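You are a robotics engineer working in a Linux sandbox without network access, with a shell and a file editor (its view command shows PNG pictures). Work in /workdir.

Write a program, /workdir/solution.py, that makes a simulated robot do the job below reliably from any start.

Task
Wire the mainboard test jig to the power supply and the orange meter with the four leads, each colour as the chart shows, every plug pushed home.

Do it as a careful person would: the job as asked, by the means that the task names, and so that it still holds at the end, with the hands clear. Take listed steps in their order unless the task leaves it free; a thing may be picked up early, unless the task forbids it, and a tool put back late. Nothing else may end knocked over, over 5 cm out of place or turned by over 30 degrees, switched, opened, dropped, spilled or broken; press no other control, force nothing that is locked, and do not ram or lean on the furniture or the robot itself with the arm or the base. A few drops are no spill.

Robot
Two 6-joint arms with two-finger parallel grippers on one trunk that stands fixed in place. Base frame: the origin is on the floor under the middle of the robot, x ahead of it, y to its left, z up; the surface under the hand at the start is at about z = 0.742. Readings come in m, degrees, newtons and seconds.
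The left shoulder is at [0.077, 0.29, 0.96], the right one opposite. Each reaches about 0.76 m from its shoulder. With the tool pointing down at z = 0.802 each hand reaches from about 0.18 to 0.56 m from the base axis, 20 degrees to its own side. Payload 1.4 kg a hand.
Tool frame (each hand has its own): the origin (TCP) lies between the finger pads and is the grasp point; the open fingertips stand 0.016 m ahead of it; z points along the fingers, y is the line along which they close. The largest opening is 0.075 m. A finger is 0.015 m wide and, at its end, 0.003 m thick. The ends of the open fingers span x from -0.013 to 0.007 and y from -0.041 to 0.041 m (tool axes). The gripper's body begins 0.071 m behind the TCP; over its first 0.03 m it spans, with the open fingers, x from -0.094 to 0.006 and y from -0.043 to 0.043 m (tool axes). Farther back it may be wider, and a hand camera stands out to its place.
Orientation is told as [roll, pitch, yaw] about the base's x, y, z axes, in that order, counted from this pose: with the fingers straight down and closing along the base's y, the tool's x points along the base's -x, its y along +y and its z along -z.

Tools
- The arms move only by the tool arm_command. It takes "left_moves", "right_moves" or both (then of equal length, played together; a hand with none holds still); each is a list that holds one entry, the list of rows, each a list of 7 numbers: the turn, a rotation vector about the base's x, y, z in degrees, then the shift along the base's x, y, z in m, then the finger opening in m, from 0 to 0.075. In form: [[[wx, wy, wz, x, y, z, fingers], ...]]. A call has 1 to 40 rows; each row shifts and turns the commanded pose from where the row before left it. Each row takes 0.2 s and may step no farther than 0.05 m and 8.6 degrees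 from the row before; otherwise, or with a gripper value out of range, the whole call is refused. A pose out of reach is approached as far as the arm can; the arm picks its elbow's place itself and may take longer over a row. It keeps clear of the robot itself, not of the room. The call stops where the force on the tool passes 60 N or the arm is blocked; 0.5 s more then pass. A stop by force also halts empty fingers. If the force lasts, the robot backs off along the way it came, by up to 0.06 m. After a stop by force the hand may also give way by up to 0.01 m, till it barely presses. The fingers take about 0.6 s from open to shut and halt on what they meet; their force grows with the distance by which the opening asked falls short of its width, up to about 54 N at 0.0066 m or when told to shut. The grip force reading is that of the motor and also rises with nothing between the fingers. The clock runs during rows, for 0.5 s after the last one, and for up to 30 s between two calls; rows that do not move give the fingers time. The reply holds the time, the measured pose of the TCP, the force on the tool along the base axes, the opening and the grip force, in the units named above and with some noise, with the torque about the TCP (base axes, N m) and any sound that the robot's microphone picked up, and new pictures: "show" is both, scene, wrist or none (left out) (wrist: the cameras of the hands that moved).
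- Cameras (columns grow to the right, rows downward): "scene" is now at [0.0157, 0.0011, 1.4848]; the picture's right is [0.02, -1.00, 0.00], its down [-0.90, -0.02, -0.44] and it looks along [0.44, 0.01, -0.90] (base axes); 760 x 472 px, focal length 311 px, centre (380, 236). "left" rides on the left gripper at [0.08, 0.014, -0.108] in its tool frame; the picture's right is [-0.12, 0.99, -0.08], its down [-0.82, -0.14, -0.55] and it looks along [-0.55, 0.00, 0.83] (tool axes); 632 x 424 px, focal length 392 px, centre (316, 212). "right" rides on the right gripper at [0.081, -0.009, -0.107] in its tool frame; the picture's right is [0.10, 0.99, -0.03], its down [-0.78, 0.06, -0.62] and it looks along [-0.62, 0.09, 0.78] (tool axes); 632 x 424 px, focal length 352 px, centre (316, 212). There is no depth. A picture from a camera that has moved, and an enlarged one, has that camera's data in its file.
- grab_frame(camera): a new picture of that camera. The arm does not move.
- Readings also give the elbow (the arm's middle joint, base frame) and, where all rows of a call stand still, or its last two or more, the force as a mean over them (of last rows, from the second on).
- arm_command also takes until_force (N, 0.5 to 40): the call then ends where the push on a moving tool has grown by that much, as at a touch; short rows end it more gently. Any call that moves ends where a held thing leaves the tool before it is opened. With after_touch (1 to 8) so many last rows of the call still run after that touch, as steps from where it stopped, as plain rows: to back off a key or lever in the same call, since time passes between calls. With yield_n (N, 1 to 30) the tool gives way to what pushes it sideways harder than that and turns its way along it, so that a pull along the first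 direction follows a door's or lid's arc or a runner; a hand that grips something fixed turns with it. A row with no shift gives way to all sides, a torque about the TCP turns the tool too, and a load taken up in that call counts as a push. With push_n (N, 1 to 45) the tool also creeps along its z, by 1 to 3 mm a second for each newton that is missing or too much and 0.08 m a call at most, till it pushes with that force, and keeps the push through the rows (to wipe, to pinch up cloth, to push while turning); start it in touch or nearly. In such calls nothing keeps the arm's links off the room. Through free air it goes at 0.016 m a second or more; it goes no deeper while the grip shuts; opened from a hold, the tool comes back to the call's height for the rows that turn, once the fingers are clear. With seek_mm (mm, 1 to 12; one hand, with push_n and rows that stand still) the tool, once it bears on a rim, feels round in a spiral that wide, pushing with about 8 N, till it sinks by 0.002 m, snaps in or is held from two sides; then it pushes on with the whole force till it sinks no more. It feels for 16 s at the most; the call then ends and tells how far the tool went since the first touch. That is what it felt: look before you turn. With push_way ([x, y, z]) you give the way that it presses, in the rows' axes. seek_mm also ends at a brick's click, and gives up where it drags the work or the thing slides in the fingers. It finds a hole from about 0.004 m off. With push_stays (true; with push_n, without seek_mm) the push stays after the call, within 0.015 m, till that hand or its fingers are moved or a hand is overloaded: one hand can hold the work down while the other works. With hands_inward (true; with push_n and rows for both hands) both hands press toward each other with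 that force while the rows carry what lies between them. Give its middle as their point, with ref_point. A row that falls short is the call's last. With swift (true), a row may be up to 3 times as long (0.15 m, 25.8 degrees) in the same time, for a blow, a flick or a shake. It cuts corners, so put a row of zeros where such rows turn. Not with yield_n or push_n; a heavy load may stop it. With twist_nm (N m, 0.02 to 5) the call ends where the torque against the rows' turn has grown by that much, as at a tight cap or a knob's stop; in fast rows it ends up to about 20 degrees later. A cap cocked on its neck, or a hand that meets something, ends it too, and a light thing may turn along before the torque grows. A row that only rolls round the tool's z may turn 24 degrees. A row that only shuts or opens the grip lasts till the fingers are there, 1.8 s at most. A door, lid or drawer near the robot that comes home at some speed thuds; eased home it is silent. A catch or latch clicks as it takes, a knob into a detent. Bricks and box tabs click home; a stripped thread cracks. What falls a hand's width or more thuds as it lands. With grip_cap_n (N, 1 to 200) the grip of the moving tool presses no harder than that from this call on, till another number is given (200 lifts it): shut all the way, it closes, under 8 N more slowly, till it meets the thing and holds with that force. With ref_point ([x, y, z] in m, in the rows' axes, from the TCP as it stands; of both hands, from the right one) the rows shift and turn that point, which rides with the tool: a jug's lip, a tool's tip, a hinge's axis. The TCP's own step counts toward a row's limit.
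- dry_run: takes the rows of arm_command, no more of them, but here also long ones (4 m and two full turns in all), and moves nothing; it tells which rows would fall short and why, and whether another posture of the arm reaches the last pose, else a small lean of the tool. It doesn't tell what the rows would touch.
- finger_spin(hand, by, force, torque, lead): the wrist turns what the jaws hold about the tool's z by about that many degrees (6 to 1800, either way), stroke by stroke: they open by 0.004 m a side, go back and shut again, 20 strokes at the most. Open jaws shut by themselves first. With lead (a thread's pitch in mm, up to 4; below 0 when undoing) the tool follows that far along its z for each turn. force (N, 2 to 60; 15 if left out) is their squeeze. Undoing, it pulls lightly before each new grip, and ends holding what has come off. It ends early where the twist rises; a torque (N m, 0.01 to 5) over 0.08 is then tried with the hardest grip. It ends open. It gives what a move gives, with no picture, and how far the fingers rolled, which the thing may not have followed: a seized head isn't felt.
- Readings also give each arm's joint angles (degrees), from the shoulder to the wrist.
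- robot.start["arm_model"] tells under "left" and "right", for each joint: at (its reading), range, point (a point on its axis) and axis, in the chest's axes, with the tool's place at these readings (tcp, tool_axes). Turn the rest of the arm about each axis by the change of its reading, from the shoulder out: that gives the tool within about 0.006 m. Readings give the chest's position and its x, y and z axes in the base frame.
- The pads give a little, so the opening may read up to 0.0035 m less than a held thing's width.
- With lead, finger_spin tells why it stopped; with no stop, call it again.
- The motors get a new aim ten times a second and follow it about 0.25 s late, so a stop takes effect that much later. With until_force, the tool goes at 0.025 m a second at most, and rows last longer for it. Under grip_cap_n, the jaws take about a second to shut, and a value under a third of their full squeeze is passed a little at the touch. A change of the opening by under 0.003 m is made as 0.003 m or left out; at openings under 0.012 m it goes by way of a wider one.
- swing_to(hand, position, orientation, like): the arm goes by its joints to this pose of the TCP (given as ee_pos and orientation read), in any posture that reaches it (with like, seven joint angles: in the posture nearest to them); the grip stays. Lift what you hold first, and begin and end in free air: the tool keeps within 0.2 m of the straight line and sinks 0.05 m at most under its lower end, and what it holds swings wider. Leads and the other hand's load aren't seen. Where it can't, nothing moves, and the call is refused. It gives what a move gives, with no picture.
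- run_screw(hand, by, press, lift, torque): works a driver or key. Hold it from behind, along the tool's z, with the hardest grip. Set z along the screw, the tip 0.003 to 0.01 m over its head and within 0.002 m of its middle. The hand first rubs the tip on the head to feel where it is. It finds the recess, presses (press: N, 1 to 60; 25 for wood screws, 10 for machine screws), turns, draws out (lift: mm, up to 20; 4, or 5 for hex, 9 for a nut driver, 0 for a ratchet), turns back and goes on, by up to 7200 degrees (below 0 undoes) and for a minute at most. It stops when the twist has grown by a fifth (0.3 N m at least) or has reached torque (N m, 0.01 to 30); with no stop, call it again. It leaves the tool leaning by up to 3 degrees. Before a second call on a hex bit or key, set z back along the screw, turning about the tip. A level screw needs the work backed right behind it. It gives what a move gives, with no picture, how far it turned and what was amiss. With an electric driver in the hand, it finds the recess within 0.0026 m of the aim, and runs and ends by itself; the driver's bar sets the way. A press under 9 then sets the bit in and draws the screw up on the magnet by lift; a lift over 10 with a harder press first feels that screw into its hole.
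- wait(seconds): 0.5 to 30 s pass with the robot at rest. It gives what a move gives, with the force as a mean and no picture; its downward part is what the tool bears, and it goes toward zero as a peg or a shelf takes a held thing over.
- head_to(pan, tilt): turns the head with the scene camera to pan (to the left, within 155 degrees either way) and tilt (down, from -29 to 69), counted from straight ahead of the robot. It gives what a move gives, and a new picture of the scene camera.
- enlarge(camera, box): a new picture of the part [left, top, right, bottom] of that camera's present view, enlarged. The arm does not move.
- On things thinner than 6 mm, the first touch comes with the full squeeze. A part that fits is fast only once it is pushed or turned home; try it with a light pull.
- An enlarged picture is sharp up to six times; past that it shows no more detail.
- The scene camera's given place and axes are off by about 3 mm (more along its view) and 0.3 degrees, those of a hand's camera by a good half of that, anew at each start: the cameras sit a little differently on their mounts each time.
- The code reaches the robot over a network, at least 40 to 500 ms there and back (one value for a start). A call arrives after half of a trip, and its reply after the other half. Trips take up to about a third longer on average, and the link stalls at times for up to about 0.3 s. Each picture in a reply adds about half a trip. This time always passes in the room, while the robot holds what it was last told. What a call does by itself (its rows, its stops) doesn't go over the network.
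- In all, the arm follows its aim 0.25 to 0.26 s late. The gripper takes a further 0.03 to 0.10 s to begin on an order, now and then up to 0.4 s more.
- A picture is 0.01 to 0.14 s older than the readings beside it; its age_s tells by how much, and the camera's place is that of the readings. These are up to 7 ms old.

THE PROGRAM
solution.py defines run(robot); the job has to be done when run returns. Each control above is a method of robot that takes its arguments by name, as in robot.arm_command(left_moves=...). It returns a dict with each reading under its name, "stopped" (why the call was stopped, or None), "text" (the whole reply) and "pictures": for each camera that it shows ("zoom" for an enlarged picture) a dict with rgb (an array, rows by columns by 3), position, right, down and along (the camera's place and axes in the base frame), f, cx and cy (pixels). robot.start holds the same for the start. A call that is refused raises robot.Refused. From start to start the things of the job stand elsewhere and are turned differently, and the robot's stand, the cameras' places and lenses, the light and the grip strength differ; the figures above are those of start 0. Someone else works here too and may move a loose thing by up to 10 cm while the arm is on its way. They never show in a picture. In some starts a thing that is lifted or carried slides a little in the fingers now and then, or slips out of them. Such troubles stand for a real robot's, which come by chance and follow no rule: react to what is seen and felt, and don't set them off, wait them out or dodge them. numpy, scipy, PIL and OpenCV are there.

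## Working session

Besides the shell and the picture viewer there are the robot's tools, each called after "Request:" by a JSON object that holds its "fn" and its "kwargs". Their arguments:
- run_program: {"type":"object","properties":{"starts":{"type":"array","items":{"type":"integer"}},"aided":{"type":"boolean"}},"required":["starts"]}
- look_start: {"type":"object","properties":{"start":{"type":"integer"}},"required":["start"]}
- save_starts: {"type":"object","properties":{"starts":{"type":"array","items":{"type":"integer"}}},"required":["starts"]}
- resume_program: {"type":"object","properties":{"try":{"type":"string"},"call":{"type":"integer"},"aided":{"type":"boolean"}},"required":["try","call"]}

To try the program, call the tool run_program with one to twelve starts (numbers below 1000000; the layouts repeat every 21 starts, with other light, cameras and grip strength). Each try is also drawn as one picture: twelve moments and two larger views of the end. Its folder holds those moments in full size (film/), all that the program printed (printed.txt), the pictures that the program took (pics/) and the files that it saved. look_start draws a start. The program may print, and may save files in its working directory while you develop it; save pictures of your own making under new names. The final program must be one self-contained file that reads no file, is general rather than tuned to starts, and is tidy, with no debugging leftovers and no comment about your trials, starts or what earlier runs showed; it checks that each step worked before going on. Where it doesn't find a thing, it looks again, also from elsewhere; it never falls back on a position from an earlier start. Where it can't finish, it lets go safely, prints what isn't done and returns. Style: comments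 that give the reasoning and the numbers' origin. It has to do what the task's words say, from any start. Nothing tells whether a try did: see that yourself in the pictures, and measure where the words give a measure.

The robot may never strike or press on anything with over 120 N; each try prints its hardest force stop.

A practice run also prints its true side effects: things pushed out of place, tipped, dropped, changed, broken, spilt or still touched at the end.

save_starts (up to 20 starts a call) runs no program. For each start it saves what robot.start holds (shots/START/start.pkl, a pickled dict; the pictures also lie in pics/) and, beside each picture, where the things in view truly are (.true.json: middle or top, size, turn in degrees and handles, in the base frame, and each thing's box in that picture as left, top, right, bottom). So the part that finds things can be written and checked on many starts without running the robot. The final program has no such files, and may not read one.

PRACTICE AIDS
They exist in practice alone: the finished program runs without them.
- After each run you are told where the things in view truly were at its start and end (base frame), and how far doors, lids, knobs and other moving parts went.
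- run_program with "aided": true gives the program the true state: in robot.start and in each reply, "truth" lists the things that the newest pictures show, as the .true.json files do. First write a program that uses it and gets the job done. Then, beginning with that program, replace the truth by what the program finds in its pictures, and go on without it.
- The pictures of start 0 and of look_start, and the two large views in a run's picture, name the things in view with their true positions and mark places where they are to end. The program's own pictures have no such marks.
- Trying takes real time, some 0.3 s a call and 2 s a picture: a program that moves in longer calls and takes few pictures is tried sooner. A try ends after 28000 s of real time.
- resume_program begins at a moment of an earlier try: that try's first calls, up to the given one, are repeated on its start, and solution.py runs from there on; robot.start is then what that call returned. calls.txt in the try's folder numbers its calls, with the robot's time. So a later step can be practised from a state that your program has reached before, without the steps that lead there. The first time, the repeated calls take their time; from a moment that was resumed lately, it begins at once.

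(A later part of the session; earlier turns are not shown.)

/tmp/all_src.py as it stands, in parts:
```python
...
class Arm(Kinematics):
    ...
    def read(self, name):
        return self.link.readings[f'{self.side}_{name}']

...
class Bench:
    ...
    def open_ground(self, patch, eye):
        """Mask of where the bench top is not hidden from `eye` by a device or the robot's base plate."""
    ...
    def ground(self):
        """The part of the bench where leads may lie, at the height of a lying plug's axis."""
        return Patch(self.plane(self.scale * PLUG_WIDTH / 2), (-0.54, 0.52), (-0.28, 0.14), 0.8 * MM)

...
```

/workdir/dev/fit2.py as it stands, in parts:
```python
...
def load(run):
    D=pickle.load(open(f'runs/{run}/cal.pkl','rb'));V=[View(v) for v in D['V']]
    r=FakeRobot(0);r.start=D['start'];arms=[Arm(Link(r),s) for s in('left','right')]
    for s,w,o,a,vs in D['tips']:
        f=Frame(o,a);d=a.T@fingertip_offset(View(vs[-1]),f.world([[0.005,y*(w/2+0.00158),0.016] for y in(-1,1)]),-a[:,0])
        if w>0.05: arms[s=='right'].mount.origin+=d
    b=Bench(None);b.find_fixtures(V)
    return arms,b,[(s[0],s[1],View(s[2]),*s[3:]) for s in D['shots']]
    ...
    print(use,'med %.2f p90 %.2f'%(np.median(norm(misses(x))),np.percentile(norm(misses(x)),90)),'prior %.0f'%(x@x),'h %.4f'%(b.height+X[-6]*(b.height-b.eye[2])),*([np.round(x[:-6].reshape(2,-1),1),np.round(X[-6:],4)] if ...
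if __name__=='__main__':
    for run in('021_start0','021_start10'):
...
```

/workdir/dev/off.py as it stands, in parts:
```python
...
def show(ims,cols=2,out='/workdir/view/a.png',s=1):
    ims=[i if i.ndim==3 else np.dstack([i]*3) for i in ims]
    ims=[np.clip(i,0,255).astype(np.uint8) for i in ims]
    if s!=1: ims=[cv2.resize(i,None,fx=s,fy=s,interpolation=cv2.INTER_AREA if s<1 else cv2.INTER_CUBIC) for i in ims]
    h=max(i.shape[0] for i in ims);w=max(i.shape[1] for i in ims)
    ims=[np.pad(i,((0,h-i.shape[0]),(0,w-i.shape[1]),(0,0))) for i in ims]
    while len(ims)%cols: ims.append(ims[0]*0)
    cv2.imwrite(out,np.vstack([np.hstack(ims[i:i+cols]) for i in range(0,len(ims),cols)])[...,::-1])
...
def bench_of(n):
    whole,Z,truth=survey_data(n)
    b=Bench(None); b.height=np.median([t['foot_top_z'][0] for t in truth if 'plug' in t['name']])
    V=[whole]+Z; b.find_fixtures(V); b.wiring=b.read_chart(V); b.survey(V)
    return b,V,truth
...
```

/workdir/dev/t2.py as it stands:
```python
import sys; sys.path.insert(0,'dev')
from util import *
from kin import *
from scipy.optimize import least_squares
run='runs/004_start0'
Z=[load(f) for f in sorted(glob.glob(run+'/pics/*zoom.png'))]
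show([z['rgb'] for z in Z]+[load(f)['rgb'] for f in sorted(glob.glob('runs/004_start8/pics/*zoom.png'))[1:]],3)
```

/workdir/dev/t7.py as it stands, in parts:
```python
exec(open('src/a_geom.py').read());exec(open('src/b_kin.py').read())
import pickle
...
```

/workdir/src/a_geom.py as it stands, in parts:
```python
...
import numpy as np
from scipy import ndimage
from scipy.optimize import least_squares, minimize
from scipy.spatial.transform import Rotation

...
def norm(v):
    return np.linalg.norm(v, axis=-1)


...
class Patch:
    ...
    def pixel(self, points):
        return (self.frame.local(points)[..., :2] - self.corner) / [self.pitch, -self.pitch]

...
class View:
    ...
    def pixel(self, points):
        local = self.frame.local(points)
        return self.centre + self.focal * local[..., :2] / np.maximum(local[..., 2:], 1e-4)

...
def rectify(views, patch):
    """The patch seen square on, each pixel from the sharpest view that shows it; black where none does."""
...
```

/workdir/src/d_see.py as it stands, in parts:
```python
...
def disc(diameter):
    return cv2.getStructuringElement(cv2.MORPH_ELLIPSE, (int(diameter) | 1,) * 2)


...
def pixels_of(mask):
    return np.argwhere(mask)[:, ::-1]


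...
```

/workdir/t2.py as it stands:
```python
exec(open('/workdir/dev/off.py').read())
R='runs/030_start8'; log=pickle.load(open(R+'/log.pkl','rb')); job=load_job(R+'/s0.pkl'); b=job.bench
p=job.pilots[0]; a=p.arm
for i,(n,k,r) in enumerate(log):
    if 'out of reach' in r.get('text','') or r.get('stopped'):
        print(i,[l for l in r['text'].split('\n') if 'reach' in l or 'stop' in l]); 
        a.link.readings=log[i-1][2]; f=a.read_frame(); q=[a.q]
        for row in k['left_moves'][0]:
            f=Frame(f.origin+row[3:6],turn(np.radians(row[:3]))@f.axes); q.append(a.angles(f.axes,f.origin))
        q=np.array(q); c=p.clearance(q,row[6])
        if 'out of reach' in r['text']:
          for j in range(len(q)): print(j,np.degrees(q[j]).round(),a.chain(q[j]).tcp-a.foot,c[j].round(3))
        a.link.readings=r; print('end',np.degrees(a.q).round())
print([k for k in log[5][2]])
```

```bash
cd /workdir && sed -i "s/a.link.readings=log\[i-1\]\[2\];/a.link.readings=[l[2] for l in log[:i] if 'left_ee_pos' in l[2]][-1];/" t2.py && python3 t2.py; python3 - <<'E'
import pickle
for R in ('002_start0','013_start0'):
    try:
        log=pickle.load(open(f'/workdir/runs/{R}/log.pkl','rb'))
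        for l in [l for l in log if l[0]=='dry_run'][:4]: print({k:v for k,v in l[2].items()})
    except Exception as e: print(e)
E
```

```text
141 ["left hand out of reach, approached as far as the arm can: row 22 (row 22: the arm would meet the robot's body; short by 0.005 m and 1.0 degrees)"]
0 [  0. -27.  59.  89.   0.   1.] [0.2155 0.0009 0.2897] 0.034
1 [ -1. -28.  62.  90.   0.   3.] [ 0.2123 -0.0021  0.2703] 0.033
2 [ -2. -29.  66.  91.   0.   5.] [ 0.2092 -0.0052  0.2509] 0.032
3 [ -4. -29.  69.  91.  -0.   6.] [ 0.206  -0.0082  0.2315] 0.034
4 [ -6. -29.  73.  91.  -1.   8.] [ 0.2028 -0.0113  0.2121] 0.043
5 [ -7. -30.  77.  92.  -1.  10.] [ 0.1997 -0.0144  0.1928] 0.054
6 [ -9. -30.  80.  92.  -2.  11.] [ 0.1965 -0.0174  0.1734] 0.065
7 [-11. -30.  84.  91.  -3.  13.] [ 0.1933 -0.0205  0.154 ] 0.08
8 [-13. -29.  88.  91.  -3.  14.] [ 0.1902 -0.0235  0.1346] 0.098
9 [-15. -29.  91.  90.  -4.  16.] [ 0.187  -0.0266  0.1152] 0.111
10 [-17. -28.  95.  90.  -5.  17.] [ 0.1838 -0.0296  0.0958] 0.097
11 [-19. -27.  99.  89.  -5.  19.] [ 0.1807 -0.0327  0.0764] 0.083
12 [-21. -26. 102.  87.  -6.  20.] [ 0.1778 -0.0355  0.0586] 0.07
13 [-23. -24. 105.  86.  -6.  21.] [ 0.1749 -0.0383  0.0409] 0.059
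14 [-26. -22. 108.  85.  -7.  22.] [ 0.172  -0.0411  0.0231] 0.05
15 [-28. -19. 110.  83.  -8.  23.] [ 0.1691 -0.0439  0.0053] 0.046
16 [-30. -17. 113.  81.  -9.  24.] [ 0.1662 -0.0467 -0.0125] 0.043
17 [-32. -13. 115.  78.  -9.  25.] [ 0.1633 -0.0495 -0.0302] 0.041
18 [-34. -10. 117.  76. -10.  26.] [ 0.1604 -0.0523 -0.048 ] 0.036
19 [-37.  -5. 119.  73. -11.  27.] [ 0.1575 -0.0551 -0.0658] 0.035
20 [-39.  -0. 120.  71. -11.  27.] [ 0.1546 -0.0579 -0.0836] 0.034
21 [-41.   5. 121.  68. -12.  28.] [ 0.1517 -0.0607 -0.1013] 0.026
22 [-44.  11. 121.  65. -13.  29.] [ 0.1488 -0.0635 -0.1191] 0.015
23 [-46.  17. 121.  63. -13.  30.] [ 0.1459 -0.0663 -0.1369] 0.005
24 [-46.  17. 121.  63. -13.  30.] [ 0.1459 -0.0663 -0.1369] 0.005
end [-43.   9. 121.  66. -12.  29.]
203 ['stops so far: 1', 'stopped in row 3 (left hand): the arm was blocked (forearm on something outside); the commanded pose is now the measured one']
end [-13.  53. 110.  83. -34. 106.]
209 ['stops so far: 2, the hardest at 65 N', 'stopped in row 3 (left hand): the force on the tool passed its limit at 65 N (the readings are from after the stop); the commanded pose is now the measured one']
end [ -5.   4. 143.  32.  -5. 109.]
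['stopped', 'text', '2.82 times; it has an f, cx and cy of its own', 'pictures']
[Errno 2] No such file or directory: '/workdir/runs/002_start0/log.pkl'
{'stopped': None, 'text': "left hand would fall short: row 17, 18, 19, 20, 21, 22, 23, 24, 25, 26, 27, 28, 29, 30, 31, 32, 33, 34, 35, 36, 37, 38, 39 (row 17: the arm would meet the robot's body; short by 0.01 m and 0.0 degrees; no clear posture reaches the last pose from here)", 'left hand would fall short': "row 17, 18, 19, 20, 21, 22, 23, 24, 25, 26, 27, 28, 29, 30, 31, 32, 33, 34, 35, 36, 37, 38, 39 (row 17: the arm would meet the robot's body; short by 0.01 m and 0.0 degrees; no clear posture reaches the last pose from here)", 'truth': [{'name': 'red patch lead', 'centre': [0.354, 0.104, 0.746], 'corners': [[0.401, -0.094, 0.748], [0.401, -0.094, 0.748], [0.355, 0.303, 0.748], [0.355, 0.303, 0.748]], 'top_z': 0.748}, {'name': 'red banana plug', 'centre': [0.37, 0.329, 0.748], 'size': [0.012, 0.012, 0.045], 'yaw': -29.0, 'tilt': 90, 'foot_top_z': [0.742, 0.754]}, {'name': 'red banana plug', 'centre': [0.407, -0.123, 0.748], 'size': [0.012, 0.012, 0.045], 'yaw': 12.0, 'tilt': 90, 'foot_top_z': [0.742, 0.754]}, {'name': 'yellow patch lead', 'centre': [0.354, -0.127, 0.746], 'corners': [[0.401, -0.311, 0.748], [0.391, 0.063, 0.748], [0.391, 0.063, 0.748], [0.401, -0.311, 0.748]], 'top_z': 0.751}, {'name': 'yellow banana plug', 'centre': [0.399, 0.093, 0.748], 'size': [0.012, 0.012, 0.045], 'yaw': -15.0, 'tilt': 90, 'foot_top_z': [0.742, 0.754]}, {'name': 'yellow banana plug', 'centre': [0.399, -0.341, 0.748], 'size': [0.012, 0.012, 0.045], 'yaw': -5.0, 'tilt': 90, 'foot_top_z': [0.742, 0.754]}, {'name': 'black patch lead', 'centre': [0.28, 0.0, 0.746], 'corners': [[0.235, -0.192, 0.748], [0.255, 0.194, 0.748], [0.255, 0.194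, 0.748], [0.235, -0.192, 0.748]], 'top_z': 0.748}, {'name': 'black banana plug', 'centre': [0.246, 0.223, 0.748], 'size': [0.012, 0.012, 0.045], 'yaw': 17.0, 'tilt': 90, 'foot_top_z': [0.742, 0.754]}, {'name': 'black banana plug', 'centre': [0.23, -0.222, 0.748], 'size': [0.012, 0.012, 0.045], 'yaw': -9.0, 'tilt': 90, 'foot_top_z': [0.742, 0.754]}, {'name': 'blue patch lead', 'centre': [0.266, -0.128, 0.745], 'corners': [[0.301, -0.312, 0.748], [0.25, 0.067, 0.748], [0.25, 0.067, 0.748], [0.253, -0.27, 0.744]], 'top_z': 0.748}, {'name': 'blue banana plug', 'centre': [0.234, 0.092, 0.748], 'size': [0.012, 0.012, 0.045], 'yaw': 33.0, 'tilt': 90, 'foot_top_z': [0.742, 0.754]}, {'name': 'blue banana plug', 'centre': [0.318, -0.337, 0.748], 'size': [0.012, 0.012, 0.045], 'yaw': 33.0, 'tilt': 90, 'foot_top_z': [0.742, 0.754]}, {'name': 'small power supply', 'centre': [0.447, 0.247, 0.806], 'size': [0.113, 0.15, 0.126], 'yaw': -87.0, 'tilt': 0, 'foot_top_z': [0.743, 0.869]}, {'name': 'orange meter', 'centre': [0.504, -0.289, 0.76], 'size': [0.084, 0.146, 0.036], 'yaw': -86.0, 'tilt': 0, 'foot_top_z': [0.743, 0.778]}], 'pictures': {}}
{'stopped': None, 'text': "left hand would fall short: row 14, 15, 16, 17, 18, 19, 20, 21, 22, 23, 24, 25, 26, 27, 28, 29, 30, 31, 32, 33, 34, 35, 36, 37, 38, 39 (row 14: the arm would meet the robot's body; short by 0.007 m and 0.0 degrees; no clear posture reaches the last pose from here)", 'left hand would fall short': "row 14, 15, 16, 17, 18, 19, 20, 21, 22, 23, 24, 25, 26, 27, 28, 29, 30, 31, 32, 33, 34, 35, 36, 37, 38, 39 (row 14: the arm would meet the robot's body; short by 0.007 m and 0.0 degrees; no clear posture reaches the last pose from here)", 'truth': [{'name': 'red patch lead', 'centre': [0.354, 0.104, 0.746], 'corners': [[0.401, -0.094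, 0.748], [0.401, -0.094, 0.748], [0.355, 0.303, 0.748], [0.355, 0.303, 0.748]], 'top_z': 0.748}, {'name': 'red banana plug', 'centre': [0.37, 0.329, 0.748], 'size': [0.012, 0.012, 0.045], 'yaw': -29.0, 'tilt': 90, 'foot_top_z': [0.742, 0.754]}, {'name': 'red banana plug', 'centre': [0.407, -0.123, 0.748], 'size': [0.012, 0.012, 0.045], 'yaw': 12.0, 'tilt': 90, 'foot_top_z': [0.742, 0.754]}, {'name': 'yellow patch lead', 'centre': [0.354, -0.127, 0.746], 'corners': [[0.401, -0.311, 0.748], [0.391, 0.063, 0.748], [0.391, 0.063, 0.748], [0.401, -0.311, 0.748]], 'top_z': 0.751}, {'name': 'yellow banana plug', 'centre': [0.399, 0.093, 0.748], 'size': [0.012, 0.012, 0.045], 'yaw': -15.0, 'tilt': 90, 'foot_top_z': [0.742, 0.754]}, {'name': 'yellow banana plug', 'centre': [0.399, -0.341, 0.748], 'size': [0.012, 0.012, 0.045], 'yaw': -5.0, 'tilt': 90, 'foot_top_z': [0.742, 0.754]}, {'name': 'black patch lead', 'centre': [0.28, 0.0, 0.746], 'corners': [[0.235, -0.192, 0.748], [0.255, 0.194, 0.748], [0.255, 0.194, 0.748], [0.235, -0.192, 0.748]], 'top_z': 0.748}, {'name': 'black banana plug', 'centre': [0.246, 0.223, 0.748], 'size': [0.012, 0.012, 0.045], 'yaw': 17.0, 'tilt': 90, 'foot_top_z': [0.742, 0.754]}, {'name': 'black banana plug', 'centre': [0.23, -0.222, 0.748], 'size': [0.012, 0.012, 0.045], 'yaw': -9.0, 'tilt': 90, 'foot_top_z': [0.742, 0.754]}, {'name': 'blue patch lead', 'centre': [0.266, -0.128, 0.745], 'corners': [[0.301, -0.312, 0.748], [0.25, 0.067, 0.748], [0.25, 0.067, 0.748], [0.253, -0.27, 0.744]], 'top_z': 0.748}, {'name': 'blue banana plug', 'centre': [0.234, 0.092, 0.748], 'size': [0.012, 0.012, 0.045], 'yaw': 33.0, 'tilt': 90, 'foot_top_z': [0.742, 0.754]}, {'name': 'blue banana plug', 'centre': [0.318, -0.337, 0.748], 'size': [0.012, 0.012, 0.045], 'yaw':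 33.0, 'tilt': 90, 'foot_top_z': [0.742, 0.754]}, {'name': 'small power supply', 'centre': [0.447, 0.247, 0.806], 'size': [0.113, 0.15, 0.126], 'yaw': -87.0, 'tilt': 0, 'foot_top_z': [0.743, 0.869]}, {'name': 'orange meter', 'centre': [0.504, -0.289, 0.76], 'size': [0.084, 0.146, 0.036], 'yaw': -86.0, 'tilt': 0, 'foot_top_z': [0.743, 0.778]}], 'pictures': {}}
{'stopped': None, 'text': "left hand would fall short: row 33, 34, 35, 36, 37, 38, 39 (row 33: the arm would meet the robot's body; short by 0.006 m and 0.0 degrees; no clear posture reaches the last pose from here)", 'left hand would fall short': "row 33, 34, 35, 36, 37, 38, 39 (row 33: the arm would meet the robot's body; short by 0.006 m and 0.0 degrees; no clear posture reaches the last pose from here)", 'truth': [{'name': 'red patch lead', 'centre': [0.354, 0.104, 0.746], 'corners': [[0.401, -0.094, 0.748], [0.401, -0.094, 0.748], [0.355, 0.303, 0.748], [0.355, 0.303, 0.748]], 'top_z': 0.748}, {'name': 'red banana plug', 'centre': [0.37, 0.329, 0.748], 'size': [0.012, 0.012, 0.045], 'yaw': -29.0, 'tilt': 90, 'foot_top_z': [0.742, 0.754]}, {'name': 'red banana plug', 'centre': [0.407, -0.123, 0.748], 'size': [0.012, 0.012, 0.045], 'yaw': 12.0, 'tilt': 90, 'foot_top_z': [0.742, 0.754]}, {'name': 'yellow patch lead', 'centre': [0.354, -0.127, 0.746], 'corners': [[0.401, -0.311, 0.748], [0.391, 0.063, 0.748], [0.391, 0.063, 0.748], [0.401, -0.311, 0.748]], 'top_z': 0.751}, {'name': 'yellow banana plug', 'centre': [0.399, 0.093, 0.748], 'size': [0.012, 0.012, 0.045], 'yaw': -15.0, 'tilt': 90, 'foot_top_z': [0.742, 0.754]}, {'name': 'yellow banana plug', 'centre': [0.399, -0.341, 0.748], 'size': [0.012, 0.012, 0.045], 'yaw': -5.0, 'tilt': 90, 'foot_top_z': [0.742, 0.754]}, {'name': 'black patch lead', 'centre': [0.28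, 0.0, 0.746], 'corners': [[0.235, -0.192, 0.748], [0.255, 0.194, 0.748], [0.255, 0.194, 0.748], [0.235, -0.192, 0.748]], 'top_z': 0.748}, {'name': 'black banana plug', 'centre': [0.246, 0.223, 0.748], 'size': [0.012, 0.012, 0.045], 'yaw': 17.0, 'tilt': 90, 'foot_top_z': [0.742, 0.754]}, {'name': 'black banana plug', 'centre': [0.23, -0.222, 0.748], 'size': [0.012, 0.012, 0.045], 'yaw': -9.0, 'tilt': 90, 'foot_top_z': [0.742, 0.754]}, {'name': 'blue patch lead', 'centre': [0.266, -0.128, 0.745], 'corners': [[0.301, -0.312, 0.748], [0.25, 0.067, 0.748], [0.25, 0.067, 0.748], [0.253, -0.27, 0.744]], 'top_z': 0.748}, {'name': 'blue banana plug', 'centre': [0.234, 0.092, 0.748], 'size': [0.012, 0.012, 0.045], 'yaw': 33.0, 'tilt': 90, 'foot_top_z': [0.742, 0.754]}, {'name': 'blue banana plug', 'centre': [0.318, -0.337, 0.748], 'size': [0.012, 0.012, 0.045], 'yaw': 33.0, 'tilt': 90, 'foot_top_z': [0.742, 0.754]}, {'name': 'small power supply', 'centre': [0.447, 0.247, 0.806], 'size': [0.113, 0.15, 0.126], 'yaw': -87.0, 'tilt': 0, 'foot_top_z': [0.743, 0.869]}, {'name': 'orange meter', 'centre': [0.504, -0.289, 0.76], 'size': [0.084, 0.146, 0.036], 'yaw': -86.0, 'tilt': 0, 'foot_top_z': [0.743, 0.778]}], 'pictures': {}}
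{'stopped': None, 'text': "left hand would fall short: row 36, 37, 38, 39 (row 36: the arm would meet the robot's body; short by 0.004 m and 0.0 degrees; no clear posture reaches the last pose from here; it does with the tool turned by [-11.0, 0.0, -11.0] degrees about the base axes)", 'left hand would fall short': "row 36, 37, 38, 39 (row 36: the arm would meet the robot's body; short by 0.004 m and 0.0 degrees; no clear posture reaches the last pose from here; it does with the tool turned by [-11.0, 0.0, -11.0] degrees about the base axes)", 'truth': [{'name': 'red patch lead', 'centre': [0.354, 0.104, 0.746], 'corners': [[0.401, -0.094, 0.748], [0.401, -0.094, 0.748], [0.355, 0.303, 0.748], [0.355, 0.303, 0.748]], 'top_z': 0.748}, {'name': 'red banana plug', 'centre': [0.37, 0.329, 0.748], 'size': [0.012, 0.012, 0.045], 'yaw': -29.0, 'tilt': 90, 'foot_top_z': [0.742, 0.754]}, {'name': 'red banana plug', 'centre': [0.407, -0.123, 0.748], 'size': [0.012, 0.012, 0.045], 'yaw': 12.0, 'tilt': 90, 'foot_top_z': [0.742, 0.754]}, {'name': 'yellow patch lead', 'centre': [0.354, -0.127, 0.746], 'corners': [[0.401, -0.311, 0.748], [0.391, 0.063, 0.748], [0.391, 0.063, 0.748], [0.401, -0.311, 0.748]], 'top_z': 0.751}, {'name': 'yellow banana plug', 'centre': [0.399, 0.093, 0.748], 'size': [0.012, 0.012, 0.045], 'yaw': -15.0, 'tilt': 90, 'foot_top_z': [0.742, 0.754]}, {'name': 'yellow banana plug', 'centre': [0.399, -0.341, 0.748], 'size': [0.012, 0.012, 0.045], 'yaw': -5.0, 'tilt': 90, 'foot_top_z': [0.742, 0.754]}, {'name': 'black patch lead', 'centre': [0.28, 0.0, 0.746], 'corners': [[0.235, -0.192, 0.748], [0.255, 0.194, 0.748], [0.255, 0.194, 0.748], [0.235, -0.192, 0.748]], 'top_z': 0.748}, {'name': 'black banana plug', 'centre': [0.246, 0.223, 0.748], 'size': [0.012, 0.012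, 0.045], 'yaw': 17.0, 'tilt': 90, 'foot_top_z': [0.742, 0.754]}, {'name': 'black banana plug', 'centre': [0.23, -0.222, 0.748], 'size': [0.012, 0.012, 0.045], 'yaw': -9.0, 'tilt': 90, 'foot_top_z': [0.742, 0.754]}, {'name': 'blue patch lead', 'centre': [0.266, -0.128, 0.745], 'corners': [[0.301, -0.312, 0.748], [0.25, 0.067, 0.748], [0.25, 0.067, 0.748], [0.253, -0.27, 0.744]], 'top_z': 0.748}, {'name': 'blue banana plug', 'centre': [0.234, 0.092, 0.748], 'size': [0.012, 0.012, 0.045], 'yaw': 33.0, 'tilt': 90, 'foot_top_z': [0.742, 0.754]}, {'name': 'blue banana plug', 'centre': [0.318, -0.337, 0.748], 'size': [0.012, 0.012, 0.045], 'yaw': 33.0, 'tilt': 90, 'foot_top_z': [0.742, 0.754]}, {'name': 'small power supply', 'centre': [0.447, 0.247, 0.806], 'size': [0.113, 0.15, 0.126], 'yaw': -87.0, 'tilt': 0, 'foot_top_z': [0.743, 0.869]}, {'name': 'orange meter', 'centre': [0.504, -0.289, 0.76], 'size': [0.084, 0.146, 0.036], 'yaw': -86.0, 'tilt': 0, 'foot_top_z': [0.743, 0.778]}], 'pictures': {}}
```

```bash
cd /workdir && mkdir -p old && cp -r src old/src_030 && python3 - <<'E'
import re
s=open('src/a_geom.py').read()
s=s.replace("from scipy import ndimage\nfrom scipy.optimize import least_squares, minimize\n","from scipy import ndimage, sparse\nfrom scipy.optimize import least_squares, minimize\nfrom scipy.sparse.csgraph import dijkstra\n")
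open('src/a_geom.py','w').write(s)
s=open('src/d_see.py').read()
s+='''def trace(toll, start, end=None):
    """The pixels of the cheapest way through an image of tolls, on which a cable costs 1 and all else more.

    Without an end, the way leads to where it has gained the most by following the cable."""
    index = np.arange(toll.size).reshape(toll.shape)
    steps = [(index[:, :-1], index[:, 1:], 1), (index[:-1], index[1:], 1),
             (index[:-1, :-1], index[1:, 1:], 2 ** 0.5), (index[:-1, 1:], index[1:, :-1], 2 ** 0.5)]
    here, there, length = np.hstack([np.reshape(np.broadcast_arrays(*step), (3, -1)) for step in steps])
    here, there = here.astype(int), there.astype(int)
    graph = sparse.csr_matrix((length * (toll.flat[here] + toll.flat[there]) / 2, (here, there)), (toll.size,) * 2)

    def node(pixel):
        return np.ravel_multi_index(np.int32(pixel[::-1] + 0.5), toll.shape, mode='clip')

    costs, previous = dijkstra(graph, directed=False, indices=node(start), return_predecessors=True)
    if end is None:
        gains = 4 * norm(pixels_of(toll > 0) - start) - costs
        way = [np.where(toll.ravel() < 2, gains, -np.inf).argmax()]
    else:
        way = [node(end)]
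    while previous[way[-1]] >= 0:
        way.append(previous[way[-1]])
    return np.transpose(np.unravel_index(way[::-1], toll.shape))[:, ::-1]


'''
open('src/d_see.py','w').write(s)
E
cat > t1.py <<'E'
exec(open('/workdir/dev/off.py').read())
def do(b,V,label):
    P=b.ground(); im=rectify(V,P); out=''
    anyl=np.max(list(b.maps.values()),0); hid=1-b.open_ground(P,b.eye)
    passable=cv2.dilate(np.maximum(anyl,hid).astype(np.float32),disc(3))
    t=time.time()
    for c,m in b.maps.items():
        pl=[p for p in b.plugs if p.colour==c]
        if not pl: continue
        toll=1+10*(1-cv2.GaussianBlur(m,(0,0),1))**2+30*(1-passable)
        ends=[p.middle for p in pl]+[b.sockets[n].panel.origin for n in b.wired if b.wired[n]==c]
        path=trace(toll,P.pixel(ends[0]),P.pixel(ends[1]) if len(ends)>1 else None)
        cv2.polylines(im,[np.int32(path)],False,(255,255,255),1)
        L=norm(np.diff(path[::8],axis=0)).sum()*P.pitch
        cov={o[:3]:int((b.maps[o][path[:,1],path[:,0]]>0.7).sum()) for o in b.maps if o!=c}
        out+=' | %s %.2f %s'%(c,L,{k:v for k,v in cov.items() if v})
    print(label,out,'%.1fs'%(time.time()-t))
    cv2.putText(im,label,(10,100),0,1.5,(255,0,255),3); return im[100:,100:-100]
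if __name__=='__main__':
  ims=[]
  for n in (21,1,2,3,4,5,6,7,8,9):
    b,V,truth=bench_of(n); ims.append(do(b,V,str(n)))
  show([ims[i] for i in (1,3,4,5,7,8)],2,s=0.85)
E
python3 t1.py
```

```text
21  | red 0.47 {} | black 0.46 {} | blue 0.46 {'bla': 3} | yellow 0.46 {'red': 5} 1.1s
1  | red 0.46 {} | black 0.46 {} | blue 0.47 {'bla': 3, 'yel': 3} | yellow 0.46 {'blu': 5} 1.0s
2  | red 0.46 {'bla': 16} | black 0.47 {} | blue 0.46 {'yel': 3} | yellow 0.47 {} 1.0s
3  | red 0.46 {'blu': 36, 'yel': 5} | black 0.47 {'red': 17} | blue 0.47 {'yel': 5} | yellow 0.46 {'red': 4, 'blu': 18} 1.1s
4  | red 0.46 {} | black 0.46 {} | blue 0.46 {} | yellow 0.46 {'red': 18} 1.1s
5  | red 0.46 {'bla': 7, 'yel': 12} | black 0.46 {'red': 8, 'yel': 3} | blue 0.46 {'red': 7} | yellow 0.47 {'red': 40, 'blu': 2} 1.0s
6  | red 0.46 {'bla': 3} | black 0.46 {'blu': 6} | blue 0.47 {} | yellow 0.47 {'blu': 2} 1.0s
7  | red 0.47 {'yel': 7} | black 0.47 {} | blue 0.47 {'bla': 2} | yellow 0.46 {'red': 12} 1.0s
8  | red 0.46 {'yel': 5} | black 0.46 {'red': 8, 'yel': 7} | blue 0.46 {} | yellow 0.46 {} 1.0s
9  | red 0.46 {} | black 0.46 {} | blue 0.46 {'bla': 2} | yellow 0.46 {} 1.0s
```

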